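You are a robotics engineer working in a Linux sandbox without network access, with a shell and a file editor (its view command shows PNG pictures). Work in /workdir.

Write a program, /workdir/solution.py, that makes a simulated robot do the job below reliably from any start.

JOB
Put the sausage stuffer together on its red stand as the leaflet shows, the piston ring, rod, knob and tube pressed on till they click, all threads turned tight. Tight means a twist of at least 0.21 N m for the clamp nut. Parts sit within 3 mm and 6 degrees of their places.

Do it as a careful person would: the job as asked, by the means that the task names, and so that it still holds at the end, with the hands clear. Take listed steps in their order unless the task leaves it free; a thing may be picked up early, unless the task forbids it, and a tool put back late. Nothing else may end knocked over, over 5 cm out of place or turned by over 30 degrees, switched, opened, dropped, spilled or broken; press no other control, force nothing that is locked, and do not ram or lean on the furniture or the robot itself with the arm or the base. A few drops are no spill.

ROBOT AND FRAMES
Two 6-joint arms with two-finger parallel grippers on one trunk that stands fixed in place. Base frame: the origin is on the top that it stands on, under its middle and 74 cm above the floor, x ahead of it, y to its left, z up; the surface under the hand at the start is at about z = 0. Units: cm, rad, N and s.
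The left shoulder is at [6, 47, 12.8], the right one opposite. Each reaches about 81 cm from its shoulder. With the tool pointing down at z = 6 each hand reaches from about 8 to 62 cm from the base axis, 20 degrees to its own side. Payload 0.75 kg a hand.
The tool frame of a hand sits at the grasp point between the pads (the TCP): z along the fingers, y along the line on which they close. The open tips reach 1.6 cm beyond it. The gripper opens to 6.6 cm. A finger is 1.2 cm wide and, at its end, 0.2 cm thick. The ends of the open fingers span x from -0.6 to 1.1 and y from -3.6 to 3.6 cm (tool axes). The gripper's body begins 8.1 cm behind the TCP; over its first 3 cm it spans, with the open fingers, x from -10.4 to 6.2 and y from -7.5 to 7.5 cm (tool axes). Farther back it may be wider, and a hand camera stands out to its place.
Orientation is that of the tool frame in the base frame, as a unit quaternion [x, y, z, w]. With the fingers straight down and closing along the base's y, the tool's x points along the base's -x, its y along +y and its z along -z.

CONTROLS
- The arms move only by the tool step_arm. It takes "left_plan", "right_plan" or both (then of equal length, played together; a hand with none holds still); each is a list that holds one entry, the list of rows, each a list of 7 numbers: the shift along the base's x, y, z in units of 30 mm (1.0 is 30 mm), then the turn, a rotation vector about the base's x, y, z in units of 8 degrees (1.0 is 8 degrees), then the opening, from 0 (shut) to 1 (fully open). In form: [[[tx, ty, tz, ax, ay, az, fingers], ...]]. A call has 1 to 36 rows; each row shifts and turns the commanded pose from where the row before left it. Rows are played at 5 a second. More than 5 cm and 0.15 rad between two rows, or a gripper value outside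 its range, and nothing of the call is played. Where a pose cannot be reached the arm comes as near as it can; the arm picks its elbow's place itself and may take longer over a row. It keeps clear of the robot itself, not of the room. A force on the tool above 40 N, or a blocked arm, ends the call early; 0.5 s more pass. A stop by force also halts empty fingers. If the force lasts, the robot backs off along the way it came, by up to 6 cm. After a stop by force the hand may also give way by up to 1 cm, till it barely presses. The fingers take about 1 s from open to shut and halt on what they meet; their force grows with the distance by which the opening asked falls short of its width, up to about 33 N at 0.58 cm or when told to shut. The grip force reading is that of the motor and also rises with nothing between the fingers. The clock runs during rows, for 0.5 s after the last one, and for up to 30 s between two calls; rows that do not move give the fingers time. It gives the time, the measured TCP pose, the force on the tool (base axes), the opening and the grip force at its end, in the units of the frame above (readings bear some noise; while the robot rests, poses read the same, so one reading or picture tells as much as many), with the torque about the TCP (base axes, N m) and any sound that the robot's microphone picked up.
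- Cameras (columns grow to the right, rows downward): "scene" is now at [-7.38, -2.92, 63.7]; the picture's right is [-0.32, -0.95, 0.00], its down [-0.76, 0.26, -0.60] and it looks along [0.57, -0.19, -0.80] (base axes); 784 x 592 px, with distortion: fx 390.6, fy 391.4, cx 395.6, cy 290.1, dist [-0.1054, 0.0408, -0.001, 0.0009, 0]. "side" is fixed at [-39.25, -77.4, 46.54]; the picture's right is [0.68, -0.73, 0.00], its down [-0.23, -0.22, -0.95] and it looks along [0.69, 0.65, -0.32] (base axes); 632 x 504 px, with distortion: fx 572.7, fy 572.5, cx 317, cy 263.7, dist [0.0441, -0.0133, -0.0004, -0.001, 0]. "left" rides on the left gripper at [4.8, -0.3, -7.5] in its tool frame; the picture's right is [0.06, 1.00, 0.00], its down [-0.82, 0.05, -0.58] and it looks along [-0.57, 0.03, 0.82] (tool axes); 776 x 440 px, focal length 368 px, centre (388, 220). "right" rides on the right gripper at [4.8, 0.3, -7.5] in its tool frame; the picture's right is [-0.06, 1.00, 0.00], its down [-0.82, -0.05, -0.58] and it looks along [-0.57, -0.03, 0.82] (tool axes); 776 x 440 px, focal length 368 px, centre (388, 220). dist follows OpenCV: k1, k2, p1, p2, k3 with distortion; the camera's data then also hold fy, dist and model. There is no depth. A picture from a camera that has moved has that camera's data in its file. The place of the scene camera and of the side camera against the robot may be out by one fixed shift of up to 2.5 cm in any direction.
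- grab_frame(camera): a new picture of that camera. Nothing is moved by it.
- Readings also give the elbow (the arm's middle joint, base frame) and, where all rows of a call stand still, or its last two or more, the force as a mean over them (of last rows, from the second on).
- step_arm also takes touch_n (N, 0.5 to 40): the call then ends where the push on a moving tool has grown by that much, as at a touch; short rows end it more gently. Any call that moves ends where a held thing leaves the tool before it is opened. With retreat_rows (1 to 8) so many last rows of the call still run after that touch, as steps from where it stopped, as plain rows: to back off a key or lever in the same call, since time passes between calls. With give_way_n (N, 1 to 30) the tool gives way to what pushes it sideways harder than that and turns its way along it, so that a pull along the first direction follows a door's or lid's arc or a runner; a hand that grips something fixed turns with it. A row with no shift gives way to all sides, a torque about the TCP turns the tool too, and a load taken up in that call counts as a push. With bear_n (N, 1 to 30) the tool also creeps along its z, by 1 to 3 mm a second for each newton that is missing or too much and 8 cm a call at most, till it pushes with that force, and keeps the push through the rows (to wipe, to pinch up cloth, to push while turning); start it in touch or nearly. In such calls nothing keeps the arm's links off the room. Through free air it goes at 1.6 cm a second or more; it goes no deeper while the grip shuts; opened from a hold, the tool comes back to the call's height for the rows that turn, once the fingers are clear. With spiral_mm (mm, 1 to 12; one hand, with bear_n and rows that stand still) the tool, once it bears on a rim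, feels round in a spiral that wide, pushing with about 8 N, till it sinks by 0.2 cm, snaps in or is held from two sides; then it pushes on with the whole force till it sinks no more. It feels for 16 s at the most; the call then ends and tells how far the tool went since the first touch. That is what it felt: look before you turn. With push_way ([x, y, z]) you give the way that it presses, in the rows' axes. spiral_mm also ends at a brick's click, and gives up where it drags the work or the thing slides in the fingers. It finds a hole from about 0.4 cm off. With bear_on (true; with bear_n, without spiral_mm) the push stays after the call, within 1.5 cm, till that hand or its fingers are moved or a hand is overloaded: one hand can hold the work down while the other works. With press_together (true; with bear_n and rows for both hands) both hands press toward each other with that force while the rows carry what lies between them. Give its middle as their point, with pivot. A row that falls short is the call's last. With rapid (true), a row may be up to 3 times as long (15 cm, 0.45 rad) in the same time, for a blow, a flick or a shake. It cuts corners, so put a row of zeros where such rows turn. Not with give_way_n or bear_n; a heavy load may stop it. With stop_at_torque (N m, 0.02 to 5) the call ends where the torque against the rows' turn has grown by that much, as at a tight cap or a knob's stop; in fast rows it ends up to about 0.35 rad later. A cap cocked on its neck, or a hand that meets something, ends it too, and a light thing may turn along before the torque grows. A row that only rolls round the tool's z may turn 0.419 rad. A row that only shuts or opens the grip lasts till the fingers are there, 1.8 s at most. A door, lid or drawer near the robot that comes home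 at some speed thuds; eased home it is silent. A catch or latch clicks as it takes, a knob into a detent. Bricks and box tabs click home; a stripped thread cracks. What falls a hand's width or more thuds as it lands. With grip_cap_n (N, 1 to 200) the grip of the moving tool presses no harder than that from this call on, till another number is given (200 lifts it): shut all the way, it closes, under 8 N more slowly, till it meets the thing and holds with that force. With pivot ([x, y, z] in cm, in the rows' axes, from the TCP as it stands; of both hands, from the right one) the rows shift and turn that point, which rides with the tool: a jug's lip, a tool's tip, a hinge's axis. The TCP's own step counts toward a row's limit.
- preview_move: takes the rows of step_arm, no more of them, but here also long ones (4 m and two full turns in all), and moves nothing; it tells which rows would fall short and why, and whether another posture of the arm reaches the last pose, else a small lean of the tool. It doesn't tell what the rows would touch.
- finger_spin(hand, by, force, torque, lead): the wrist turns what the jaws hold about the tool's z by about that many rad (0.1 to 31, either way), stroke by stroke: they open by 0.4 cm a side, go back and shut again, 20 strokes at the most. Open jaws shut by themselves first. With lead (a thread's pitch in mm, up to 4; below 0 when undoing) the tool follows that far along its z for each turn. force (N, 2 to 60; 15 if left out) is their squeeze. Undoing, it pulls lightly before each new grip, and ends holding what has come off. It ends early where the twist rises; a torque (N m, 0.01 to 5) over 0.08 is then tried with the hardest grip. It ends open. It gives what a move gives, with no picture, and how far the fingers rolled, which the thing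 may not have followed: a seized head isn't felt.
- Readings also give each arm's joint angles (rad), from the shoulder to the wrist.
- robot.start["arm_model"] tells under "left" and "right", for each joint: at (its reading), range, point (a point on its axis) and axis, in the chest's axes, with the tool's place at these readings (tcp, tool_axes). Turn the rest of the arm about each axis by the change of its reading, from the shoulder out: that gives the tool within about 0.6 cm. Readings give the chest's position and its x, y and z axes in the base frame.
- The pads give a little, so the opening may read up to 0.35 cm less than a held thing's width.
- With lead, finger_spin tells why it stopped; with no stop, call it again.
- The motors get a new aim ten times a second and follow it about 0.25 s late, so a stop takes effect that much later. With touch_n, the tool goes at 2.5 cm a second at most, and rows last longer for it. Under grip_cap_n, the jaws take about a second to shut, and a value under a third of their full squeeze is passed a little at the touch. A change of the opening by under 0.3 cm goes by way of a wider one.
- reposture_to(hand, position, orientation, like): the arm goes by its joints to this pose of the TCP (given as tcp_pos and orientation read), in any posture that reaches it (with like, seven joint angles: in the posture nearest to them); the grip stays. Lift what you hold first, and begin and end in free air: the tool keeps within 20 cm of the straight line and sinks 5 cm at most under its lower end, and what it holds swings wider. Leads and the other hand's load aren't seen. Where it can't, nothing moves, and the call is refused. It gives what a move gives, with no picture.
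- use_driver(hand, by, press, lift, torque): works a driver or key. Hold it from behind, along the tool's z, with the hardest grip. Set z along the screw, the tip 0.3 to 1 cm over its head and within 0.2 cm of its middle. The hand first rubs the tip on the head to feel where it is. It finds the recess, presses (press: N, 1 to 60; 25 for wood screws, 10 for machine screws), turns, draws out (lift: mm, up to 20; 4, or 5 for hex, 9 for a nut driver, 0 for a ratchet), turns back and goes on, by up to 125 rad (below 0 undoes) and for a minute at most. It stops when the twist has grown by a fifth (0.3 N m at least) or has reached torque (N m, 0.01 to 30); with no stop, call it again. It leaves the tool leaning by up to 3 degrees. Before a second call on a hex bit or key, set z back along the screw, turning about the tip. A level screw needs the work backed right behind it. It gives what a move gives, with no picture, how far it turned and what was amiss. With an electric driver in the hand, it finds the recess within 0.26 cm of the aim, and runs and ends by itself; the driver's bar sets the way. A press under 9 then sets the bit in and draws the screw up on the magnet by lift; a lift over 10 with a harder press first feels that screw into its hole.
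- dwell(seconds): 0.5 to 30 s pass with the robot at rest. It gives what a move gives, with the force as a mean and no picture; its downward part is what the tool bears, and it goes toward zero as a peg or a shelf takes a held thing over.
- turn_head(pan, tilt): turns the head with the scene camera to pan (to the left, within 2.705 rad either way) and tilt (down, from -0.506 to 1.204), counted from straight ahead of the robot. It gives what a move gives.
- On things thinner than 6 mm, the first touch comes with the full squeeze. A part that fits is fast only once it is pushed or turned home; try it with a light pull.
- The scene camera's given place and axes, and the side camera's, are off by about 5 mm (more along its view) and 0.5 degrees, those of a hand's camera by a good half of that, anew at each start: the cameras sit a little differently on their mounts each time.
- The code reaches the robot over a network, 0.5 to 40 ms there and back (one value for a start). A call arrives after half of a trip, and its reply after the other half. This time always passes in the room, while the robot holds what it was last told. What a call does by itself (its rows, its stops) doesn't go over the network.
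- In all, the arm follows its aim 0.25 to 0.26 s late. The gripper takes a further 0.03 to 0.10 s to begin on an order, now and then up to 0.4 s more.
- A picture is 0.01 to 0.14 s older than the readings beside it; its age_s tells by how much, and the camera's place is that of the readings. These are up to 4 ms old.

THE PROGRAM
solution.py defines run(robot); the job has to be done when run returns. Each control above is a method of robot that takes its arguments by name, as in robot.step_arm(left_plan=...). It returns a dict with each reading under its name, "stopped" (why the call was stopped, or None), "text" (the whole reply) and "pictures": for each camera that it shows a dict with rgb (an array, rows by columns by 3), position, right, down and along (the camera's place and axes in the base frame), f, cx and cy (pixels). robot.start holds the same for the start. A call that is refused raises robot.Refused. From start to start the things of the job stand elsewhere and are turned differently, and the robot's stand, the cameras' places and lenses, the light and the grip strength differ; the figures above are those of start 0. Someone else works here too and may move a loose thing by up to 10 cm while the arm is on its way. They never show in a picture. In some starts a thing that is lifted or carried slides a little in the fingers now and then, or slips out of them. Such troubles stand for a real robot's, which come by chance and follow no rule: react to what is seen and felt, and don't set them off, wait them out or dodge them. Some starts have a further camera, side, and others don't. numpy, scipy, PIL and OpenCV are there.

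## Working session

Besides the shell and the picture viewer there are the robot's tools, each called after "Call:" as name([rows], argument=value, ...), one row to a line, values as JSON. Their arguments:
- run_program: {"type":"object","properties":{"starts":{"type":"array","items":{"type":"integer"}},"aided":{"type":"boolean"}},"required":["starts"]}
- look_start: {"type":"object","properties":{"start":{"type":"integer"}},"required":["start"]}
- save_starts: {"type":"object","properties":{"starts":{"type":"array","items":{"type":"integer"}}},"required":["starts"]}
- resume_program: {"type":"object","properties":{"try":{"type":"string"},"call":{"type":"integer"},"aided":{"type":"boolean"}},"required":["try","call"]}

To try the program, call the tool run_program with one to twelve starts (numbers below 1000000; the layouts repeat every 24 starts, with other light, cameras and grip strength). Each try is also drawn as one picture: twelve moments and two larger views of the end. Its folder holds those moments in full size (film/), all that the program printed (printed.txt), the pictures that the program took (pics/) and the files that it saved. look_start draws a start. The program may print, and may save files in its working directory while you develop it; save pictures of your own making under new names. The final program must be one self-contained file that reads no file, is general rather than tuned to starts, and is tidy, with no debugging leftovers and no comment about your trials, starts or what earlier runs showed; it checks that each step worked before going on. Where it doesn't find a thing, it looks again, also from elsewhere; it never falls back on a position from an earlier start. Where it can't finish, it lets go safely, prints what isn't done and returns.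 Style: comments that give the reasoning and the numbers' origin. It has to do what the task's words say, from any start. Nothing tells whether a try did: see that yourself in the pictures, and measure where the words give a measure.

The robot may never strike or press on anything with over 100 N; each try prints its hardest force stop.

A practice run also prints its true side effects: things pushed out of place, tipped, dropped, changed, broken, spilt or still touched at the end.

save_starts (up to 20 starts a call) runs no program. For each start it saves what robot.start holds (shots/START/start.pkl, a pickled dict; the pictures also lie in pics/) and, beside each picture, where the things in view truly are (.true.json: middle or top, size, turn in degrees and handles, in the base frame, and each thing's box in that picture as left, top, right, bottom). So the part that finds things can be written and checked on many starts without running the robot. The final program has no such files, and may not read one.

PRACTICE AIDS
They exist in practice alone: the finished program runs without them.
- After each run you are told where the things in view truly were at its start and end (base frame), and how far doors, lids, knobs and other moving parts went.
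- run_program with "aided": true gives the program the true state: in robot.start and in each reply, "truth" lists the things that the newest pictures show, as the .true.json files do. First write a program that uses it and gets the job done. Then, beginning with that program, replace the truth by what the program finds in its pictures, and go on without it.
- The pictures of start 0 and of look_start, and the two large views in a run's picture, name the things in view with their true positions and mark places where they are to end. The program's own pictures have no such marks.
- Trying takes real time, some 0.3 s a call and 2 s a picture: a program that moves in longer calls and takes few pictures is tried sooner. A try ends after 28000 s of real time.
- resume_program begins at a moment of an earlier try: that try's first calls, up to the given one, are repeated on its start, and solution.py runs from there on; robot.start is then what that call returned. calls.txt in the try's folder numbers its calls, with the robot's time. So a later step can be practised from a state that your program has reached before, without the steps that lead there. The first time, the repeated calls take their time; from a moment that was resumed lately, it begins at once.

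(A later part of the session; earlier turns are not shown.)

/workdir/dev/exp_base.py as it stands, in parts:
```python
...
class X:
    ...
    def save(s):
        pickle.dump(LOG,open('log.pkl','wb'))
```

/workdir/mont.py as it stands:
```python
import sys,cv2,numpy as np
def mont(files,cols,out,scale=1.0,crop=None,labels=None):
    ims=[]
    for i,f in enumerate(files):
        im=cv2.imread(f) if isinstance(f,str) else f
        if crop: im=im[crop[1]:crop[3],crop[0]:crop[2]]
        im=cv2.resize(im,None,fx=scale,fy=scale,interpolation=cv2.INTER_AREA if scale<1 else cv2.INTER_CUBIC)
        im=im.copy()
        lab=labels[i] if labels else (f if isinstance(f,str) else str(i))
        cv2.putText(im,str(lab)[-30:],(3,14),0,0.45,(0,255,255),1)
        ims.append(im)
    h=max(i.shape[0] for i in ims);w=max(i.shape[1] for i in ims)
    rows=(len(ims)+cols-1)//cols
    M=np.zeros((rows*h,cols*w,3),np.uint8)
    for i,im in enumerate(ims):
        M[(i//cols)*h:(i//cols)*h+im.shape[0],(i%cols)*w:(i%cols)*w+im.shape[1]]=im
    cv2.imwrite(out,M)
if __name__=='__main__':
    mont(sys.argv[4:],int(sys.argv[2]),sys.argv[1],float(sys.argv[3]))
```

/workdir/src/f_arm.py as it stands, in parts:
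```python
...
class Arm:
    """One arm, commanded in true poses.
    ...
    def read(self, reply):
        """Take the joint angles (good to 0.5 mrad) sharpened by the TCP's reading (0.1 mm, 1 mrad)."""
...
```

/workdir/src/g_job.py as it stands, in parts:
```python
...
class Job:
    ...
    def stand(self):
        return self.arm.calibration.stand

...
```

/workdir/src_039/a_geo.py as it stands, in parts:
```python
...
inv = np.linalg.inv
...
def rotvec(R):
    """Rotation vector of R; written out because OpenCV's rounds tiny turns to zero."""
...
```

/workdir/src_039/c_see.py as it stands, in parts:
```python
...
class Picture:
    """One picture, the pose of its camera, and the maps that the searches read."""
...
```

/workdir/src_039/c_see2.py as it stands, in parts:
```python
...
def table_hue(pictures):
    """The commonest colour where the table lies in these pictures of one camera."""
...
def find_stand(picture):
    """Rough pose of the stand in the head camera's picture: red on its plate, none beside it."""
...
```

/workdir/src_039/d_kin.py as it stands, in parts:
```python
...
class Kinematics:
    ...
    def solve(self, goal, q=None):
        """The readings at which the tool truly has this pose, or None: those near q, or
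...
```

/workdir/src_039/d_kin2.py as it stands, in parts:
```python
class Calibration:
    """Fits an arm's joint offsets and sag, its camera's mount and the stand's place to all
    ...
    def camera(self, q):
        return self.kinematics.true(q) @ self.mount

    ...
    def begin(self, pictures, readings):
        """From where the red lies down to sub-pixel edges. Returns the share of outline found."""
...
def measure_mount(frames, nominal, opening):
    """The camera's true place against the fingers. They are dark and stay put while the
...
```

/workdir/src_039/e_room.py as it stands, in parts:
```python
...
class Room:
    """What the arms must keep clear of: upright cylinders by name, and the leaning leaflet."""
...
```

Call:
run_program(starts=[225,226,227,228,229,230,231,232,233,234,235,236])

```text
start 225: the program ran to its end; ended at 789 s after 543 calls; force stops 0; side effects: none; picture: runs/045_start225/film.png
truly, at the start (base frame, cm): base seal middle [10.2, -33.5, 2.0], turned 88.0 degrees; stuffer barrel middle [30.0, 2.9, 6.3], turned -96.0 degrees; piston middle [20.4, -1.5, 1.7], turned 177.0 degrees; yoke bar middle [12.5, -21.6, 0.6], turned 168.0 degrees; guide bush middle [39.1, -5.0, 1.0], turned 68.0 degrees; piston ring middle [19.5, -33.9, 2.1], turned 88.0 degrees; push rod middle [27.0, -34.2, 8.3], turned 88.0 degrees; clamp nut middle [12.4, -8.3, 0.8], turned 118.0 degrees; clamp nut middle [12.7, -14.2, 0.8], turned -51.0 degrees; palm knob middle [23.9, -11.4, 1.7], turned 71.0 degrees; stuffing tube middle [36.8, -27.6, 1.2], turned -53.0 degrees; leaflet middle [57.3, 46.7, 13.3], turned -90.0 degrees; candle cup middle [40.4, 39.2, 1.6], turned 90.0 degrees; walnut base middle [27.4, 46.7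, 5.7], turned -90.0 degrees; parts rest middle [18.0, -33.8, 1.9], turned -2.0 degrees; candle middle [38.9, 72.0, 4.4], turned 90.0 degrees
truly, at the end (base frame, cm): base seal middle [31.0, -15.7, 4.9], turned 66.0 degrees; stuffer barrel middle [31.0, -15.8, 11.3], turned -92.0 degrees; piston middle [31.0, -15.8, 6.8], turned 174.0 degrees; yoke bar middle [30.8, -15.7, 18.2], turned -90.0 degrees; guide bush middle [30.9, -15.8, 18.7], turned 72.0 degrees; piston ring middle [31.0, -15.8, 6.4], turned 96.0 degrees; push rod middle [31.0, -15.8, 14.4], turned 106.0 degrees; clamp nut middle [30.9, -10.4, 19.6], turned 5.0 degrees; clamp nut middle [30.9, -21.2, 19.6], turned -46.0 degrees; palm knob middle [31.0, -15.8, 22.4], turned -98.0 degrees; stuffing tube middle [20.6, -15.8, 3.0], turned -90.0 degrees; leaflet middle [57.3, 46.7, 13.3], turned -90.0 degrees; candle cup middle [40.4, 39.2, 1.6], turned 90.0 degrees; walnut base middle [27.4, 46.7, 5.7], turned -90.0 degrees; parts rest middle [17.9, -33.9, 1.9], turned -2.0 degrees; candle middle [38.9, 72.0, 4.4], turned 90.0 degrees
The stuffer is together.

start 226: the program ran to its end; ended at 750 s after 493 calls; force stops 0; side effects: none; picture: runs/045_start226/film.png
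truly, at the start (base frame, cm): base seal middle [30.9, -43.6, 2.0], turned 93.0 degrees; stuffer barrel middle [37.5, 4.6, 6.3], turned 179.0 degrees; piston middle [46.9, 4.6, 1.7], turned 31.0 degrees; yoke bar middle [27.0, -31.5, 0.6], turned -9.0 degrees; guide bush middle [20.3, -20.2, 1.0], turned 171.0 degrees; piston ring middle [40.2, -43.0, 2.1], turned 93.0 degrees; push rod middle [47.7, -42.6, 8.3], turned 93.0 degrees; clamp nut middle [18.6, -12.6, 0.8], turned 112.0 degrees; clamp nut middle [30.4, -6.1, 0.8], turned -166.0 degrees; palm knob middle [12.4, -0.2, 1.7], turned 1.0 degrees; stuffing tube middle [44.0, -23.0, 1.2], turned -58.0 degrees; walnut base middle [32.4, 46.7, 5.7], turned -90.0 degrees; candle cup middle [45.4, 39.2, 1.6], turned 90.0 degrees; leaflet middle [62.3, 46.7, 13.3], turned -90.0 degrees; parts rest middle [38.7, -43.1, 1.9], turned 3.0 degrees; candle middle [36.9, 72.0, 4.4], turned 90.0 degrees
truly, at the end (base frame, cm): base seal middle [35.9, -15.8, 4.9], turned 132.0 degrees; stuffer barrel middle [36.0, -15.8, 11.3], turned 18.0 degrees; piston middle [36.0, -15.8, 6.8], turned 17.0 degrees; yoke bar middle [35.9, -15.7, 18.2], turned 90.0 degrees; guide bush middle [36.0, -15.8, 18.7], turned 156.0 degrees; piston ring middle [36.0, -15.8, 6.4], turned 107.0 degrees; push rod middle [36.0, -15.8, 14.4], turned 133.0 degrees; clamp nut middle [35.9, -21.2, 19.6], turned 99.0 degrees; clamp nut middle [35.9, -10.4, 19.6], turned 110.0 degrees; palm knob middle [36.0, -15.8, 22.4], turned -101.0 degrees; stuffing tube middle [25.6, -15.8, 3.0], turned -90.0 degrees; walnut base middle [32.4, 46.7, 5.7], turned -90.0 degrees; candle cup middle [45.4, 39.2, 1.6], turned 90.0 degrees; leaflet middle [62.3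, 46.7, 13.3], turned -90.0 degrees; parts rest middle [38.7, -43.2, 1.9], turned 3.0 degrees; candle middle [36.9, 72.0, 4.4], turned 90.0 degrees
mount piston: the barrel has to be put aside first
The stuffer is together.

start 227: the program ran to its end; ended at 766 s after 513 calls; force stops 0; side effects: none; picture: runs/045_start227/film.png
truly, at the start (base frame, cm): base seal middle [26.1, -42.1, 2.0], turned 99.0 degrees; stuffer barrel middle [24.8, -0.8, 6.3], turned -167.0 degrees; piston middle [35.1, 0.8, 1.7], turned -25.0 degrees; yoke bar middle [18.2, -30.6, 0.6], turned -4.0 degrees; guide bush middle [47.3, -1.5, 1.0], turned 161.0 degrees; piston ring middle [35.3, -40.7, 2.1], turned 99.0 degrees; push rod middle [42.7, -39.6, 8.3], turned 99.0 degrees; clamp nut middle [15.6, 10.0, 0.8], turned 125.0 degrees; clamp nut middle [25.3, -17.6, 0.8], turned 38.0 degrees; palm knob middle [46.3, 8.7, 1.7], turned -58.0 degrees; stuffing tube middle [42.8, -27.5, 1.2], turned -36.0 degrees; walnut base middle [32.4, 46.7, 5.7], turned -90.0 degrees; parts rest middle [33.8, -40.9, 1.9], turned 9.0 degrees; candle cup middle [45.4, 39.2, 1.6], turned 90.0 degrees; candle middle [29.9, 72.0, 4.4], turned 90.0 degrees; candle middle [36.9, 72.0, 4.4], turned 90.0 degrees
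truly, at the end (base frame, cm): base seal middle [35.9, -15.8, 4.9], turned 137.0 degrees; stuffer barrel middle [36.0, -15.8, 11.3], turned -178.0 degrees; piston middle [35.9, -15.8, 6.8], turned -28.0 degrees; yoke bar middle [35.9, -15.7, 18.2], turned 90.0 degrees; guide bush middle [36.0, -15.7, 18.7], turned -126.0 degrees; piston ring middle [35.9, -15.8, 6.4], turned 111.0 degrees; push rod middle [35.9, -15.8, 14.4], turned 142.0 degrees; clamp nut middle [35.9, -21.2, 19.6], turned 124.0 degrees; clamp nut middle [35.9, -10.4, 19.6], turned -175.0 degrees; palm knob middle [35.9, -15.8, 22.4], turned -24.0 degrees; stuffing tube middle [25.6, -15.8, 3.0], turned -90.0 degrees; walnut base middle [32.4, 46.7, 5.7], turned -90.0 degrees; parts rest middle [33.8, -40.9, 1.9], turned 9.0 degrees; candle cup middle [45.4, 39.2, 1.6], turned 90.0 degrees; candle middle [29.9, 72.0, 4.4], turned 90.0 degrees; candle middle [36.9, 72.0, 4.4], turned 90.0 degrees
mount tube: there is nothing between the fingers
The stuffer is together.

start 228: the program ran to its end; ended at 722 s after 503 calls; force stops 0; side effects: none; picture: runs/045_start228/film.png
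truly, at the start (base frame, cm): base seal middle [22.2, -45.1, 2.0], turned 82.0 degrees; stuffer barrel middle [30.6, -5.9, 6.3], turned -138.0 degrees; piston middle [21.0, -15.3, 1.7], turned 167.0 degrees; yoke bar middle [15.3, -28.2, 0.6], turned -130.0 degrees; guide bush middle [37.5, 4.8, 1.0], turned 18.0 degrees; piston ring middle [31.4, -46.3, 2.1], turned 82.0 degrees; push rod middle [38.9, -47.4, 8.3], turned 82.0 degrees; clamp nut middle [29.7, -35.9, 0.8], turned -87.0 degrees; clamp nut middle [27.1, -13.7, 0.8], turned 0.0 degrees; palm knob middle [19.5, -1.7, 1.7], turned -166.0 degrees; stuffing tube middle [42.0, -33.2, 1.2], turned -82.0 degrees; parts rest middle [30.0, -46.1, 1.9], turned -8.0 degrees; walnut base middle [32.4, 41.7, 5.7], turned -90.0 degrees; candle middle [29.9, 67.0, 4.4], turned 90.0 degrees; candle middle [36.9, 67.0, 4.4], turned 90.0 degrees; candle cup middle [45.4, 34.2, 1.6], turned 90.0 degrees
truly, at the end (base frame, cm): base seal middle [36.0, -20.8, 4.9], turned 134.0 degrees; stuffer barrel middle [35.9, -20.7, 11.3], turned -132.0 degrees; piston middle [35.8, -20.7, 6.8], turned 151.0 degrees; yoke bar middle [35.8, -20.7, 18.2], turned -90.0 degrees; guide bush middle [35.9, -20.7, 18.7], turned 2.0 degrees; piston ring middle [35.8, -20.7, 6.4], turned 108.0 degrees; push rod middle [35.8, -20.7, 14.4], turned 135.0 degrees; clamp nut middle [35.9, -26.2, 19.6], turned -20.0 degrees; clamp nut middle [35.9, -15.4, 19.6], turned -168.0 degrees; palm knob middle [35.8, -20.7, 22.4], turned 157.0 degrees; stuffing tube middle [25.6, -20.8, 3.0], turned -90.0 degrees; parts rest middle [29.8, -46.1, 1.9], turned -8.0 degrees; walnut base middle [32.4, 41.7, 5.7], turned -90.0 degrees; candle middle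 [29.9, 67.0, 4.4], turned 90.0 degrees; candle middle [36.9, 67.0, 4.4], turned 90.0 degrees; candle cup middle [45.4, 34.2, 1.6], turned 90.0 degrees
The stuffer is together.

start 229: the program ran to its end; ended at 726 s after 492 calls; force stops 0; side effects: none; picture: runs/045_start229/film.png
truly, at the start (base frame, cm): base seal middle [30.0, -41.4, 2.0], turned 75.0 degrees; stuffer barrel middle [35.5, -1.2, 6.3], turned 171.0 degrees; piston middle [21.4, 3.9, 1.7], turned -23.0 degrees; yoke bar middle [26.9, -29.6, 0.6], turned 178.0 degrees; guide bush middle [47.0, -10.7, 1.0], turned 115.0 degrees; piston ring middle [39.0, -43.7, 2.1], turned 75.0 degrees; push rod middle [46.3, -45.6, 8.3], turned 75.0 degrees; clamp nut middle [15.9, -19.7, 0.8], turned -180.0 degrees; clamp nut middle [24.3, -7.8, 0.8], turned 22.0 degrees; palm knob middle [26.2, -21.8, 1.7], turned 12.0 degrees; stuffing tube middle [40.9, -27.9, 1.2], turned -41.0 degrees; walnut base middle [32.4, 46.7, 5.7], turned -90.0 degrees; candle cup middle [45.4, 39.2, 1.6], turned 90.0 degrees; parts rest middle [37.6, -43.3, 1.9], turned -15.0 degrees; candle middle [29.9, 72.0, 4.4], turned 90.0 degrees; candle middle [36.9, 72.0, 4.4], turned 90.0 degrees
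truly, at the end (base frame, cm): base seal middle [36.0, -15.7, 4.9], turned 112.0 degrees; stuffer barrel middle [35.9, -15.8, 11.4], turned -39.0 degrees; piston middle [35.9, -15.7, 6.8], turned -43.0 degrees; yoke bar middle [35.9, -15.8, 18.2], turned -91.0 degrees; guide bush middle [35.9, -15.7, 18.7], turned 46.0 degrees; piston ring middle [35.9, -15.7, 6.4], turned 170.0 degrees; push rod middle [35.9, -15.7, 14.4], turned 125.0 degrees; clamp nut middle [35.9, -21.2, 19.6], turned -155.0 degrees; clamp nut middle [35.9, -10.4, 19.6], turned -72.0 degrees; palm knob middle [35.9, -15.7, 22.4], turned -106.0 degrees; stuffing tube middle [25.6, -15.8, 3.0], turned -90.0 degrees; walnut base middle [32.4, 46.7, 5.7], turned -90.0 degrees; candle cup middle [45.4, 39.2, 1.6], turned 90.0 degrees; parts rest middle [37.5, -43.4, 1.9], turned -15.0 degrees; candle middle [29.9, 72.0, 4.4], turned 90.0 degrees; candle middle [36.9, 72.0, 4.4], turned 90.0 degrees
mount barrel: the barrel doesn't go home
The stuffer is together.

start 230: the program ran to its end; ended at 717 s after 494 calls; force stops 0; side effects: none; picture: runs/045_start230/film.png
truly, at the start (base frame, cm): base seal middle [23.8, -47.8, 2.0], turned 95.0 degrees; stuffer barrel middle [40.1, 0.9, 6.3], turned 73.0 degrees; piston middle [24.6, 1.3, 1.7], turned 35.0 degrees; yoke bar middle [40.9, -12.6, 0.6], turned 64.0 degrees; guide bush middle [7.4, -11.6, 1.0], turned 111.0 degrees; piston ring middle [33.1, -47.0, 2.1], turned 95.0 degrees; push rod middle [40.5, -46.3, 8.3], turned 95.0 degrees; clamp nut middle [28.0, -7.2, 0.8], turned 89.0 degrees; clamp nut middle [22.1, -22.3, 0.8], turned 71.0 degrees; palm knob middle [10.4, -18.0, 1.7], turned -157.0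 degrees; stuffing tube middle [39.0, -28.1, 1.2], turned -51.0 degrees; leaflet middle [57.3, 41.7, 13.3], turned -90.0 degrees; parts rest middle [31.6, -47.1, 1.9], turned 5.0 degrees; walnut base middle [27.4, 41.7, 5.7], turned -90.0 degrees; candle cup middle [40.4, 34.2, 1.6], turned 90.0 degrees; candle middle [38.9, 67.0, 4.4], turned 90.0 degrees
truly, at the end (base frame, cm): base seal middle [31.0, -20.8, 4.9], turned 153.0 degrees; stuffer barrel middle [30.9, -20.8, 11.3], turned 76.0 degrees; piston middle [30.8, -20.7, 6.8], turned 21.0 degrees; yoke bar middle [30.9, -20.7, 18.2], turned 90.0 degrees; guide bush middle [30.9, -20.7, 18.7], turned 72.0 degrees; piston ring middle [30.8, -20.7, 6.4], turned -180.0 degrees; push rod middle [30.8, -20.7, 14.4], turned 147.0 degrees; clamp nut middle [30.9, -15.4, 19.6], turned -6.0 degrees; clamp nut middle [30.9, -26.2, 19.6], turned -45.0 degrees; palm knob middle [30.8, -20.7, 22.4], turned 174.0 degrees; stuffing tube middle [20.6, -20.8, 3.0], turned -90.0 degrees; leaflet middle [57.3, 41.7, 13.3], turned -90.0 degrees; parts rest middle [31.5, -47.1, 1.9], turned 5.0 degrees; walnut base middle [27.4, 41.7, 5.7], turned -90.0 degrees; candle cup middle [40.4, 34.2, 1.6], turned 90.0 degrees; candle middle [38.9, 67.0, 4.4], turned 90.0 degrees
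calibrate: the arm could not be calibrated on the stand
calibrate: the arm could not be calibrated on the stand
mount tube: the tube needs another grip
The stuffer is together.

start 231: the program ran to its end; ended at 801 s after 590 calls; force stops 0; side effects: none; picture: runs/045_start231/film.png
truly, at the start (base frame, cm): base seal middle [22.0, -44.2, 2.0], turned 99.0 degrees; stuffer barrel middle [23.1, -1.8, 6.3], turned -16.0 degrees; piston middle [33.7, -2.1, 1.7], turned -12.0 degrees; yoke bar middle [23.6, -31.3, 0.6], turned 1.0 degrees; guide bush middle [19.9, -10.0, 1.0], turned -91.0 degrees; piston ring middle [31.2, -42.7, 2.1], turned 99.0 degrees; push rod middle [38.6, -41.6, 8.3], turned 99.0 degrees; clamp nut middle [40.5, -10.4, 0.8], turned -82.0 degrees; clamp nut middle [42.0, -22.7, 0.8], turned -171.0 degrees; palm knob middle [14.0, -23.2, 1.7], turned 97.0 degrees; stuffing tube middle [37.5, -33.4, 1.2], turned -89.0 degrees; walnut base middle [27.4, 46.7, 5.7], turned -90.0 degrees; candle cup middle [40.4, 39.2, 1.6], turned 90.0 degrees; leaflet middle [57.3, 46.7, 13.3], turned -90.0 degrees; candle middle [31.9, 72.0, 4.4], turned 90.0 degrees; candle middle [24.9, 72.0, 4.4], turned 90.0 degrees
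truly, at the end (base frame, cm): base seal middle [30.9, -15.8, 4.9], turned 135.0 degrees; stuffer barrel middle [30.9, -15.8, 11.4], turned -29.0 degrees; piston middle [30.9, -15.7, 6.8], turned -2.0 degrees; yoke bar middle [30.9, -15.7, 18.2], turned 90.0 degrees; guide bush middle [30.8, -15.7, 18.7], turned -84.0 degrees; piston ring middle [30.9, -15.7, 6.4], turned 111.0 degrees; push rod middle [30.9, -15.7, 14.4], turned 136.0 degrees; clamp nut middle [30.9, -10.4, 19.6], turned -150.0 degrees; clamp nut middle [30.9, -21.2, 19.6], turned -110.0 degrees; palm knob middle [30.9, -15.7, 22.4], turned 73.0 degrees; stuffing tube middle [20.6, -15.8, 3.0], turned -90.0 degrees; walnut base middle [27.4, 46.7, 5.7], turned -90.0 degrees; candle cup middle [40.4, 39.2, 1.6], turned 90.0 degrees; leaflet middle [57.3, 46.7, 13.3], turned -90.0 degrees; candle middle [31.9, 72.0, 4.4], turned 90.0 degrees; candle middle [24.9, 72.0, 4.4], turned 90.0 degrees
The stuffer is together.

start 232: the program ran to its end; ended at 816 s after 556 calls; force stops 0; side effects: none; picture: runs/045_start232/film.png
truly, at the start (base frame, cm): base seal middle [26.4, -43.7, 2.0], turned 84.0 degrees; stuffer barrel middle [46.6, -19.2, 6.3], turned -84.0 degrees; piston middle [16.9, -3.0, 1.7], turned -92.0 degrees; yoke bar middle [21.1, -28.9, 0.6], turned -102.0 degrees; guide bush middle [46.0, 4.7, 1.0], turned 133.0 degrees; piston ring middle [35.7, -44.6, 2.1], turned 84.0 degrees; push rod middle [43.2, -45.3, 8.3], turned 84.0 degrees; clamp nut middle [31.5, -33.4, 0.8], turned 84.0 degrees; clamp nut middle [23.7, -15.5, 0.8], turned -80.0 degrees; palm knob middle [41.4, -2.2, 1.7], turned -27.0 degrees; stuffing tube middle [44.6, -33.3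, 1.2], turned -69.0 degrees; walnut base middle [32.4, 41.7, 5.7], turned -90.0 degrees; parts rest middle [34.2, -44.5, 1.9], turned -6.0 degrees; leaflet middle [62.3, 41.7, 13.3], turned -90.0 degrees; candle cup middle [45.4, 34.2, 1.6], turned 90.0 degrees; candle middle [36.9, 67.0, 4.4], turned 90.0 degrees
truly, at the end (base frame, cm): base seal middle [36.0, -20.8, 4.9], turned 124.0 degrees; stuffer barrel middle [35.9, -20.7, 11.3], turned -58.0 degrees; piston middle [35.9, -20.7, 6.8], turned -116.0 degrees; yoke bar middle [35.9, -20.7, 18.2], turned -90.0 degrees; guide bush middle [35.9, -20.7, 18.7], turned 130.0 degrees; piston ring middle [35.9, -20.7, 6.4], turned 109.0 degrees; push rod middle [35.9, -20.7, 14.4], turned 131.0 degrees; clamp nut middle [35.9, -26.2, 19.6], turned 134.0 degrees; clamp nut middle [35.9, -15.4, 19.6], turned -169.0 degrees; palm knob middle [35.9, -20.7, 22.4], turned -135.0 degrees; stuffing tube middle [25.6, -20.8, 3.0], turned -90.0 degrees; walnut base middle [32.4, 41.7, 5.7], turned -90.0 degrees; parts rest middle [34.2, -44.5, 1.9], turned -6.0 degrees; leaflet middle [62.3, 41.7, 13.3], turned -90.0 degrees; candle cup middle [45.4, 34.2, 1.6], turned 90.0 degrees; candle middle [36.9, 67.0, 4.4], turned 90.0 degrees
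The stuffer is together.

start 233: the program ran to its end; ended at 682 s after 465 calls; force stops 0; side effects: none; picture: runs/045_start233/film.png
truly, at the start (base frame, cm): base seal middle [23.4, -40.6, 2.0], turned 74.0 degrees; stuffer barrel middle [20.6, 3.2, 6.3], turned 48.0 degrees; piston middle [9.4, -14.9, 1.7], turned 39.0 degrees; yoke bar middle [10.3, -25.6, 0.6], turned -155.0 degrees; guide bush middle [41.5, 0.6, 1.0], turned 75.0 degrees; piston ring middle [32.3, -43.2, 2.1], turned 74.0 degrees; push rod middle [39.5, -45.3, 8.3], turned 74.0 degrees; clamp nut middle [29.9, -4.5, 0.8], turned 65.0 degrees; clamp nut middle [43.7, -11.9, 0.8], turned 100.0 degrees; palm knob middle [19.9, -14.5, 1.7], turned 64.0 degrees; stuffing tube middle [40.3, -25.6, 1.2], turned -35.0 degrees; walnut base middle [27.4, 46.7, 5.7], turned -90.0 degrees; candle cup middle [40.4, 39.2, 1.6], turned 90.0 degrees; leaflet middle [57.3, 46.7, 13.3], turned -90.0 degrees; parts rest middle [30.9, -42.8, 1.9], turned -16.0 degrees; candle middle [31.9, 72.0, 4.4], turned 90.0 degrees
truly, at the end (base frame, cm): base seal middle [30.9, -15.8, 4.9], turned 112.0 degrees; stuffer barrel middle [30.8, -15.8, 11.3], turned 36.0 degrees; piston middle [30.9, -15.8, 6.8], turned 6.0 degrees; yoke bar middle [30.9, -15.7, 18.2], turned -90.0 degrees; guide bush middle [30.9, -15.8, 18.7], turned -115.0 degrees; piston ring middle [30.9, -15.8, 6.4], turned 101.0 degrees; push rod middle [30.9, -15.8, 14.4], turned 125.0 degrees; clamp nut middle [30.9, -10.4, 19.6], turned -126.0 degrees; clamp nut middle [30.9, -21.2, 19.6], turned 119.0 degrees; palm knob middle [30.9, -15.8, 22.4], turned -19.0 degrees; stuffing tube middle [20.6, -15.8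, 3.0], turned -90.0 degrees; walnut base middle [27.4, 46.7, 5.7], turned -90.0 degrees; candle cup middle [40.4, 39.2, 1.6], turned 90.0 degrees; leaflet middle [57.3, 46.7, 13.3], turned -90.0 degrees; parts rest middle [30.8, -42.7, 1.9], turned -16.0 degrees; candle middle [31.9, 72.0, 4.4], turned 90.0 degrees
The stuffer is together.

start 234: the program ran to its end; ended at 803 s after 560 calls; force stops 0; side effects: none; picture: runs/045_start234/film.png
truly, at the start (base frame, cm): base seal middle [23.7, -45.2, 2.0], turned 103.0 degrees; stuffer barrel middle [40.0, -19.9, 6.3], turned -6.0 degrees; piston middle [17.8, 8.5, 1.7], turned 36.0 degrees; yoke bar middle [14.2, -29.2, 0.6], turned -137.0 degrees; guide bush middle [31.1, -2.6, 1.0], turned -169.0 degrees; piston ring middle [32.7, -43.0, 2.1], turned 103.0 degrees; push rod middle [40.0, -41.2, 8.3], turned 103.0 degrees; clamp nut middle [13.2, -13.4, 0.8], turned 11.0 degrees; clamp nut middle [20.9, 1.1, 0.8], turned -6.0 degrees; palm knob middle [33.6, 9.4, 1.7], turned -134.0 degrees; stuffing tube middle [34.1, -32.7, 1.2], turned -90.0 degrees; walnut base middle [27.4, 46.7, 5.7], turned -90.0 degrees; candle cup middle [40.4, 39.2, 1.6], turned 90.0 degrees; leaflet middle [57.3, 46.7, 13.3], turned -90.0 degrees; parts rest middle [31.3, -43.3, 1.9], turned 13.0 degrees; candle middle [31.9, 72.0, 4.4], turned 90.0 degrees
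truly, at the end (base frame, cm): base seal middle [30.9, -15.8, 4.9], turned 156.0 degrees; stuffer barrel middle [31.0, -15.8, 11.4], turned -47.0 degrees; piston middle [30.9, -15.7, 6.8], turned 19.0 degrees; yoke bar middle [30.8, -15.8, 18.2], turned -90.0 degrees; guide bush middle [30.9, -15.7, 18.7], turned -169.0 degrees; piston ring middle [30.9, -15.7, 6.4], turned -99.0 degrees; push rod middle [30.9, -15.7, 14.4], turned 156.0 degrees; clamp nut middle [30.9, -10.4, 19.6], turned -115.0 degrees; clamp nut middle [30.9, -21.2, 19.6], turned 2.0 degrees; palm knob middle [30.9, -15.7, 22.4], turned -144.0 degrees; stuffing tube middle [20.6, -15.8, 3.0], turned -90.0 degrees; walnut base middle [27.4, 46.7, 5.7], turned -90.0 degrees; candle cup middle [40.4, 39.2, 1.6], turned 90.0 degrees; leaflet middle [57.3, 46.7, 13.3], turned -90.0 degrees; parts rest middle [31.3, -43.3, 1.9], turned 14.0 degrees; candle middle [31.9, 72.0, 4.4], turned 90.0 degrees
The stuffer is together.

start 235: the program ran to its end; ended at 669 s after 453 calls; force stops 0; side effects: none; picture: runs/045_start235/film.png
truly, at the start (base frame, cm): base seal middle [24.6, -41.7, 2.0], turned 99.0 degrees; stuffer barrel middle [27.0, 1.0, 6.3], turned -2.0 degrees; piston middle [11.8, -2.1, 1.7], turned 72.0 degrees; yoke bar middle [9.6, -25.2, 0.6], turned -10.0 degrees; guide bush middle [17.5, -12.0, 1.0], turned -3.0 degrees; piston ring middle [33.8, -40.3, 2.1], turned 99.0 degrees; push rod middle [41.2, -39.1, 8.3], turned 99.0 degrees; clamp nut middle [26.6, -6.2, 0.8], turned 157.0 degrees; clamp nut middle [15.0, 8.6, 0.8], turned 73.0 degrees; palm knob middle [36.3, -4.7, 1.7], turned -112.0 degrees; stuffing tube middle [35.1, -29.0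, 1.2], turned -95.0 degrees; leaflet middle [57.3, 46.7, 13.3], turned -90.0 degrees; candle cup middle [40.4, 39.2, 1.6], turned 90.0 degrees; parts rest middle [32.3, -40.5, 1.9], turned 9.0 degrees; walnut base middle [27.4, 46.7, 5.7], turned -90.0 degrees; candle middle [38.9, 72.0, 4.4], turned 90.0 degrees
truly, at the end (base frame, cm): base seal middle [30.9, -15.7, 4.9], turned 137.0 degrees; stuffer barrel middle [30.9, -15.8, 11.4], turned -14.0 degrees; piston middle [30.9, -15.7, 6.8], turned -9.0 degrees; yoke bar middle [30.9, -15.7, 18.2], turned -90.0 degrees; guide bush middle [30.9, -15.7, 18.7], turned -23.0 degrees; piston ring middle [30.9, -15.7, 6.4], turned 106.0 degrees; push rod middle [30.9, -15.7, 14.4], turned 138.0 degrees; clamp nut middle [30.9, -10.4, 19.6], turned 78.0 degrees; clamp nut middle [30.9, -21.2, 19.6], turned 90.0 degrees; palm knob middle [30.9, -15.7, 22.4], turned -105.0 degrees; stuffing tube middle [20.6, -15.8, 3.0], turned -90.0 degrees; leaflet middle [57.3, 46.7, 13.3], turned -90.0 degrees; candle cup middle [40.4, 39.2, 1.6], turned 90.0 degrees; parts rest middle [32.3, -40.5, 1.9], turned 9.0 degrees; walnut base middle [27.4, 46.7, 5.7], turned -90.0 degrees; candle middle [38.9, 72.0, 4.4], turned 90.0 degrees
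mount knob: the knob has been moved
The stuffer is together.

start 236: the program ran to its end; ended at 832 s after 580 calls; force stops 0; side effects: none; picture: runs/045_start236/film.png
truly, at the start (base frame, cm): base seal middle [24.9, -39.1, 2.0], turned 81.0 degrees; stuffer barrel middle [39.9, 6.5, 6.3], turned 97.0 degrees; piston middle [11.6, 8.0, 1.7], turned 76.0 degrees; yoke bar middle [14.9, -10.7, 0.6], turned 93.0 degrees; guide bush middle [27.2, 3.2, 1.0], turned 2.0 degrees; piston ring middle [34.1, -40.5, 2.1], turned 81.0 degrees; push rod middle [41.5, -41.7, 8.3], turned 81.0 degrees; clamp nut middle [34.8, -3.4, 0.8], turned 155.0 degrees; clamp nut middle [37.3, -31.8, 0.8], turned -92.0 degrees; palm knob middle [42.5, -8.5, 1.7], turned -113.0 degrees; stuffing tube middle [27.6, -26.3, 1.2], turned -100.0 degrees; walnut base middle [27.4, 46.7, 5.7], turned -90.0 degrees; candle cup middle [40.4, 39.2, 1.6], turned 90.0 degrees; leaflet middle [57.3, 46.7, 13.3], turned -90.0 degrees; parts rest middle [32.6, -40.3, 1.9], turned -9.0 degrees; candle middle [31.9, 72.0, 4.4], turned 90.0 degrees
truly, at the end (base frame, cm): base seal middle [30.9, -15.8, 4.9], turned 105.0 degrees; stuffer barrel middle [30.9, -15.7, 11.3], turned 103.0 degrees; piston middle [30.8, -15.7, 6.8], turned 43.0 degrees; yoke bar middle [30.8, -15.8, 18.2], turned 90.0 degrees; guide bush middle [30.9, -15.7, 18.7], turned -18.0 degrees; piston ring middle [30.8, -15.7, 6.4], turned 105.0 degrees; push rod middle [30.8, -15.7, 14.4], turned 120.0 degrees; clamp nut middle [30.9, -10.4, 19.6], turned -171.0 degrees; clamp nut middle [30.9, -21.2, 19.6], turned -7.0 degrees; palm knob middle [30.8, -15.7, 22.4], turned -104.0 degrees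; stuffing tube middle [20.6, -15.8, 3.0], turned -90.0 degrees; walnut base middle [27.4, 46.7, 5.7], turned -90.0 degrees; candle cup middle [40.4, 39.2, 1.6], turned 90.0 degrees; leaflet middle [57.3, 46.7, 13.3], turned -90.0 degrees; parts rest middle [32.5, -40.3, 1.9], turned -9.0 degrees; candle middle [31.9, 72.0, 4.4], turned 90.0 degrees
mount nut 2: something is in the hand's way
The stuffer is together.
```

```bash
cd /workdir; ls runs/045_start230/pics | grep png | head -40 | tr '\n' ' '; python3 -c "
from PIL import Image, ImageDraw
import glob,os
fs=sorted(glob.glob('runs/045_start230/pics/*.png'))
fs=[f for f in fs if 'left' not in f and 'side' not in f][2:14]
W,H=388,220
im=Image.new('RGB',(W*4,H*3))
for i,f in enumerate(fs):
    p=Image.open(f).resize((W,H)); ImageDraw.Draw(p).text((5,5),os.path.basename(f),fill='yellow')
    im.paste(p,((i%4)*W,(i//4)*H))
im.save('/tmp/m.png')
"; cat src/d_kin2.py; grep -n "def find_stand" -A32 src/c_see2.py; grep -n "def spot_stand" -A22 src/c_see2.py
```

```text
000_left.png 000_right.png 000_scene.png 000_side.png 001_scene.png 003_right.png 006_right.png 008_right.png 010_right.png 013_right.png 015_right.png 018_right.png 020_right.png 023_right.png 025_right.png 026_scene.png 028_right.png 031_right.png 033_right.png 035_right.png 038_right.png 040_right.png 043_right.png 045_right.png 048_right.png 050_right.png 051_scene.png 053_right.png 056_right.png 058_right.png 060_right.png 063_right.png 065_right.png 068_right.png 070_right.png 073_right.png 075_right.png 078_right.png 080_right.png 083_right.png class Calibration:
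    """Fits an arm's joint offsets and sag, its camera's mount and the stand's place to all
    pictures of the stand at once. What a picture says is kept as a sighting:
    (readings, stand in the camera's frame, information and pull along the stand's axes)."""

    # Expected sizes: offsets of some degrees, sag of one, and the mount as the fingers show it.
    SIGMA = np.r_[[0.06] * 6, [0.02] * 6, [0.03] * 3, [0.003] * 3]

    def __init__(self, kinematics, mount, stand, stand_doubt):
        self.kinematics, self.sightings = kinematics, []
        self.first_mount = self.mount = mount
        self.first_stand = self.stand = stand
        self.sigma = np.r_[self.SIGMA, stand_doubt]
        self.x = np.zeros(21)
        kinematics.offset, kinematics.sag = np.zeros((2, 6))

    def camera(self, q):
        return self.kinematics.true(q) @ self.mount

    def play(self, q, point, joint_doubt=0.0006):
        """Covariance of the twist, about `point`, by which a picture may differ from the model.
        The default is the encoders' step of 1.5 mrad and the readings' rounding."""
        T, J = self.kinematics.jacobian(self.kinematics.bent(q))
        J = carry(T[:3, 3], point) @ J * joint_doubt
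        return J @ J.T + spread(0.015, 0.04)

    def sight(self, picture, q, others=(), reach=2):
        """Fit the stand in one picture, near to where the model expects it."""
        picture.camera = self.camera(q)
        doubt = self.play(q, self.stand[:3, 3], 0.001 * reach)
        T = fit([picture], SOLIDS["stand"], self.stand, doubt, others, (max(reach, 4), reach))[0]
        information, pull, share = picture.evidence(SOLIDS["stand"], T, others, reach)
        A = in_axes(T)
        return (q, inv(picture.camera) @ T, A.T @ information @ A, A.T @ pull), share

    def solve(self):
        model = self.kinematics
        for _ in range(2):
            normal, right = np.diag(self.sigma ** -2), -self.x / self.sigma ** 2
            at, A = self.stand[:3, 3], in_axes(self.stand)
            for q, seen, information, pull in self.sightings:
                T, J = model.jacobian(model.bent(q))
                camera = T @ self.mount
                J = carry(T[:3, 3], at) @ J
                G = -np.c_[J, J * model.load(q), carry(camera[:3, 3], at) @ in_axes(T), -np.eye(6)[:, [0, 1, 5]]]
                information = A @ information @ A.T
                pull = A @ pull + information @ twist_to(camera @ seen, self.stand)
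                soften = G.T @ inv(np.eye(6) + information @ self.play(q, at))
                normal, right = normal + soften @ information @ G, right + soften @ pull
            self.x += np.linalg.solve(normal, right)
            model.offset, model.sag = self.x[:6], self.x[6:12]
            self.mount = nudge(self.first_mount, self.x[12:18])
            self.stand = nudge(self.first_stand, np.r_[self.x[18:20], 0, 0, 0, self.x[20]])

    def begin(self, pictures, readings):
        """From where the red lies down to sub-pixel edges. Returns the share of outline found."""
        for _ in range(2):
            self.sightings = []
            for picture, q in zip(pictures, readings):
                picture.camera = self.camera(q)
                T = spot_stand(picture, self.stand)
                information = in_axes(T).T @ inv(spread([0.4, 0.4, 3], 10, picture.camera)) @ in_axes(T)
                self.sightings.append((q, inv(picture.camera) @ T, information, np.zeros(6)))
            self.solve()
        for reach in 12, 12, 8, 8, 6, 6, 4, 4, 3, 2, 2:
            self.sightings, shares = map(list, zip(*(self.sight(p, q, (), reach)
                                                     for p, q in zip(pictures, readings))))
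            self.solve()
        for picture, q in zip(pictures, readings):
            picture.camera = self.camera(q)
        return np.mean(shares)


def measure_mount(frames, nominal, opening):
    """The camera's true place against the fingers. They are dark and stay put while the
    background changes, so a bright percentile of all frames shows just their outline."""
    outline = dict(frames[0], rgb=np.percentile([f["rgb"] for f in frames], 75, axis=0))
    edges, doubt = finger_edges(opening), spread(0.3, 0.2)
    T = fit([Picture(outline, nominal)], edges, EYE, doubt, (), (36, 30, 20, 12, 8, 4))[0]
    T = fit([Picture(f, nominal) for f in frames], edges, EYE, doubt, (), (4, 3, 2), T)[0]
    return inv(T) @ nominal


200:def find_stand(picture):
201-    """Rough pose of the stand in the head camera's picture: red on its plate, none beside it."""
202-    red = likeness(picture.hue - picture.table, "stand")
203-    on = grid(np.linspace(-4.4, 4.4, 7), np.linspace(-6.9, 6.9, 9), [0.6])
204-    off = np.vstack([grid(np.linspace(-4, 4, 5), [-8.3, 8.3], [0.6]),
205-                     grid([-5.8, 5.8], [-7, -6, -5, 5, 6, 7], [0.4])])
206-    spots = grid(np.arange(15, 55, 0.5), np.arange(-45, 10, 0.5), [0])
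207-    best = 0.3, None
208-    for heading in span(45, 5):
209-        T = turned(z=heading)
210-        on_red, off_red = (picture.read(red, picture.project(spots[:, None] + put(T, p))).mean(1)
211-                           for p in (on, off))
212-        score = on_red - off_red
213-        if score.max() > best[0]:
214-            best = score.max(), shifted(*spots[score.argmax()]) @ T
215-    return best[1]
216-
217-
218-def spot_stand(picture, guess):
219-    """Move a guess of the stand across the view, by up to 160 px, onto the red in the picture."""
220-    step, margin = 4, 40
221-    red = ((likeness(picture.hue - picture.table, "stand") - 0.25) * picture.open)[::step, ::step]
222-    pixels = grid(*(np.arange(n) * step for n in red.shape))[:, ::-1]
223-    seen = inv(guess) @ picture.camera
224-    rays = unit(np.c_[(pixels - picture.centre) / picture.focal, np.ones(len(pixels))]) @ seen[:3, :3].T
225-    body = np.isfinite([s.hit(seen[:3, 3], rays) for s in SOLIDS["stand"][:2]]).any(0)
226-    body = body.reshape(red.shape).astype(np.uint8)
227-    pattern = 1.7 * body - 0.7 * cv2.dilate(body, np.ones((7, 7), np.uint8))
228-    match = cv2.matchTemplate(np.float32(np.pad(red, margin)), np.float32(pattern), cv2.TM_CCORR)
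229-    across = step * (np.array(cv2.minMaxLoc(match)[3]) - margin) / picture.focal
230-    return nudge(guess, np.r_[picture.camera[:3, :2] @ across * inv(seen)[2, 3], 0, 0, 0])
231-
232-
218:def spot_stand(picture, guess):
219-    """Move a guess of the stand across the view, by up to 160 px, onto the red in the picture."""
220-    step, margin = 4, 40
221-    red = ((likeness(picture.hue - picture.table, "stand") - 0.25) * picture.open)[::step, ::step]
222-    pixels = grid(*(np.arange(n) * step for n in red.shape))[:, ::-1]
223-    seen = inv(guess) @ picture.camera
224-    rays = unit(np.c_[(pixels - picture.centre) / picture.focal, np.ones(len(pixels))]) @ seen[:3, :3].T
225-    body = np.isfinite([s.hit(seen[:3, 3], rays) for s in SOLIDS["stand"][:2]]).any(0)
226-    body = body.reshape(red.shape).astype(np.uint8)
227-    pattern = 1.7 * body - 0.7 * cv2.dilate(body, np.ones((7, 7), np.uint8))
228-    match = cv2.matchTemplate(np.float32(np.pad(red, margin)), np.float32(pattern), cv2.TM_CCORR)
229-    across = step * (np.array(cv2.minMaxLoc(match)[3]) - margin) / picture.focal
230-    return nudge(guess, np.r_[picture.camera[:3, :2] @ across * inv(seen)[2, 3], 0, 0, 0])
231-
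232-
```

View /tmp/m.png

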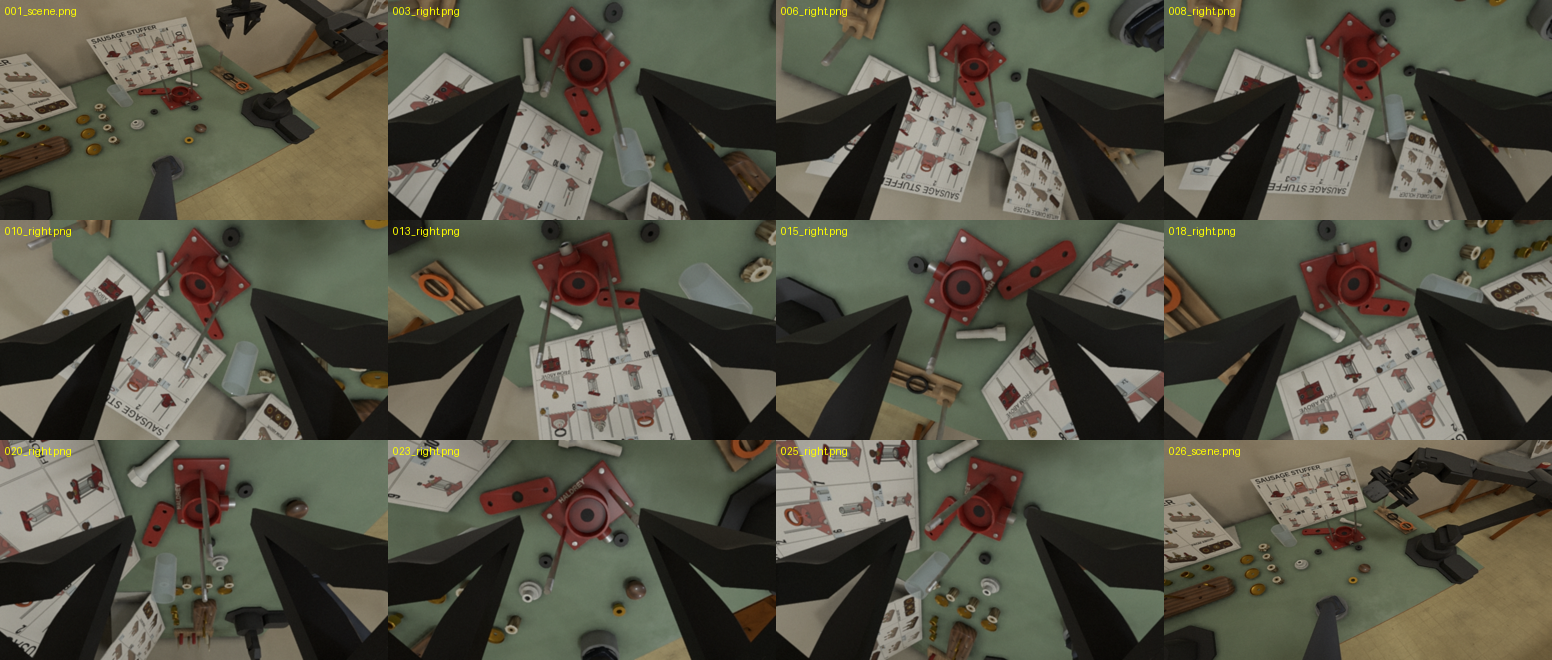

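Call:
save_starts(starts=[230])

```text
shots/230: start.pkl, pics/000_scene.true.json, pics/000_right.true.json, pics/000_left.true.json, pics/000_side.true.json
```

```bash
cd /workdir; cat runs/045_start230/pics/003_right.json; echo; cat runs/045_start230/pics/026_scene.json; echo; cat dev/lib.py | head -30; sed -n 1,71p src/d_kin.py | grep -n "def \|class "; grep -n "class Picture" -A30 src/c_see.py | head -50
```

```text
{"position": [22.46, -29.18, 35.25], "right": [-0.6727, 0.7399, 0.0033], "down": [0.61, 0.552, 0.5686], "along": [0.4189, 0.3845, -0.8226], "f": 368.0, "cx": 388.0, "cy": 220.0, "age_s": 0.031}
{"position": [-8.88, -4.13, 62.8], "right": [-0.5017, -0.865, 0.0], "down": [-0.7425, 0.4307, -0.513], "along": [0.4438, -0.2574, -0.8584], "f": 355.5, "cx": 395.6, "cy": 290.1, "fy": 356.2, "dist": [-0.1054, 0.0408, -0.001, 0.0009, 0], "model": "radial", "age_s": 0.048}
import glob,pickle,sys,os
sys.path.insert(0,'/workdir')
from mont import mont
for _f in sorted(glob.glob('/workdir/src/*.py')): exec(compile(open(_f).read(),_f,'exec'))
from scipy.spatial.transform import Rotation as Ro
np.set_printoptions(precision=2,suppress=True,linewidth=200)
def drawn(pic,bodies,s=1,gamma=.6,box=None,others=(),mask=False):
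    im=(255*(pic.rgb[...,::-1]/255.)**gamma).astype(np.uint8)
    if mask: im[...,0][pic.open==0]=160
    im=cv2.resize(im,None,fx=s,fy=s,interpolation=cv2.INTER_CUBIC);U=[]
    for k,(so,T) in enumerate(bodies):
        P,n=pic.outline(so,T,[b for j,b in enumerate(bodies) if j!=k]+list(others));u=pic.project(P);U.append(u)
        for v in u: cv2.circle(im,tuple(np.round((v+.5)*s-.5).astype(int)),1 if s>2 else 0,((255,255,0),(0,255,255),(255,0,255))[k%3],-1)
    if box is not None:
        if np.isscalar(box): c=pic.project(bodies[0][1][:3,3]) if not len(U[0]) else (U[0].min(0)+U[0].max(0))/2;box=(int(c[0]),int(c[1]),box,box)
        im=cv2.getRectSubPix(im,(2*box[2]*s,2*box[3]*s),(box[0]*s-.5,box[1]*s-.5))
    return im
NAMES={'base seal':'seal','stuffer barrel':'barrel','piston':'piston','yoke bar':'yoke','guide bush':'bush','piston ring':'ring','push rod':'rod','clamp nut':'nut','palm knob':'knob','stuffing tube':'tube'}
def true_pose(t):
    if t['name']=='stuffing tube': return shifted(*t['centre'])@turned(z=t['yaw']-90)@turned(y=t['tilt'])@shifted(z=-5)
    return shifted(*t['centre'][:2],t['foot_top_z'][0])@turned(z=t['yaw'])
def true_bodies(truth): return [(NAMES[t['name']],true_pose(t)) for t in truth if t['name'] in NAMES]
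6:class Kinematics:
10:    def __init__(self, model, chest):
19:    def forward(self, q):
29:    def jacobian(self, q):
33:    def load(self, q):
41:    def bent(self, q):
44:    def true(self, q):
47:    def allows(self, q):
52:    def solve(self, goal, q=None):
3:class Picture:
4-    """One picture, the pose of its camera, and the maps that the searches read."""
5-
6-    def __init__(self, data, camera=None, mount=None, opening=None):
7-        self.rgb = data["rgb"]
8-        given = np.array([data["right"], data["down"], data["along"]]).T
9-        self.camera = pose(data["position"], given) if camera is None else camera
10-        self.focal = np.array([data["f"], data.get("fy", data["f"])])
11-        self.centre = np.array([data["cx"], data["cy"]]) - 0.5
12-        self.dist = data.get("dist")
13-        # The square root evens out the grain between dark and bright places.
14-        self.fine = cv2.GaussianBlur(16 * np.sqrt(self.rgb.astype(np.float32) + 4), (0, 0), 0.7)
15-        logs = np.log(cv2.GaussianBlur(self.rgb.astype(np.float32), (0, 0), 1.0) + 6)
16-        self.hue = logs @ np.float32([[0, 1, 0], [1, -1, -1], [0, 0, 1]])  # see COLOURS
17-        self.table = np.zeros(3)
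18-        self.open = np.zeros(self.rgb.shape[:2], np.uint8)
19-        self.open[4:-4, 4:-4] = 1
20-        if mount is not None:
21-            self.mask_fingers(mount, opening)
22-
23-    def mask_fingers(self, mount, opening):
24-        """Close the wedge behind each finger's outline, and the finger's base below it."""
25-        fingers = np.zeros_like(self.open)
26-        for side in (-1, 1):
27-            tip, heel, inner, outer = finger_corners(opening, side)
28-            base = np.array([3.0, side * (opening / 2 + 1.0), -5.2])
29-            wedge = [tip, heel, inner, base, outer + 0.8 * (outer - tip)]
30-            wedge, base = [self.pixels(put(inv(mount), p)) for p in (wedge, [base, base + [0, side, 0]])]
31-            far = [wedge[k] + 900 * unit(wedge[k] - wedge[k0]) for k, k0 in ((2, 1), (4, 0))]
32-            for corners in [wedge[0], wedge[1], *far], [base[0], base[0] + 30 * (base[1] - base[0]), far[0]]:
33-                cv2.fillConvexPoly(fingers, cv2.convexHull(np.int32(np.round(corners))), 1)
```

```bash
cd /workdir; cat > dev/cal230.py <<'E'
exec(open('/workdir/dev/lib.py').read())
import json
from PIL import Image
def load(f):
    d=json.load(open(f[:-4]+'.json')); d['rgb']=np.array(Image.open(f).convert('RGB')); return d
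def sets(run,start):
    st=pickle.load(open(f'/workdir/shots/{start}/start.pkl','rb'))
    class R: pass
    R.start=st
    arm=Arm(R,'right',Room())
    out=[]
    for f in sorted(glob.glob(f'/workdir/runs/{run}/pics/*.png'))[4:40]:
        if 'scene' in f: out.append([load(f),[],[]])
        elif len(out[-1][1])<10:
            d=load(f); out[-1][1].append(d); out[-1][2].append(arm.model.solve(Picture(d).camera@inv(arm.mount)))
    return arm,out
def cal(arm,scene,frames,readings,stand=None):
    scene=Picture(scene); scene.table=table_hue([scene]); 
    if stand is None: stand=find_stand(scene)
    c=Calibration(arm.model,measure_mount(frames,arm.mount,6.6),stand,[3,3,0.2])
    P=[Picture(f,c.camera(q),c.mount,6.6) for f,q in zip(frames,readings)]
    t=table_hue(P)
    for p in P: p.table=t
    s=c.begin(P,readings)
    print('rough',stand[:2,3],np.degrees(rotvec(stand[:3,:3])[2]).round(1),'share',round(s,2),'stand',c.stand[:2,3],np.degrees(rotvec(c.stand[:3,:3])[2]).round(1),'off',np.degrees(c.x[:6]))
    return c,P
if __name__=='__main__':
    arm,S=sets('045_start230',230)
    for s in S: cal(arm,*s)
E
python3 dev/cal230.py
```

```text
rough [ 32.  -20.5] 0.0 share 0.28 stand [ 34.93 -17.68] 2.8 off [-0.15  1.28  1.93 -2.22  1.25 -0.67]
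rough [ 32.  -20.5] 0.0 share 0.22 stand [ 34.69 -17.71] 7.2 off [-0.67 -4.55  1.65 -1.96  0.33 -6.68]
rough [ 32.  -20.5] 0.0 share 0.81 stand [ 31.09 -20.87] -0.1 off [-0.33  0.25  0.12 -0.19 -0.3   1.23]
```

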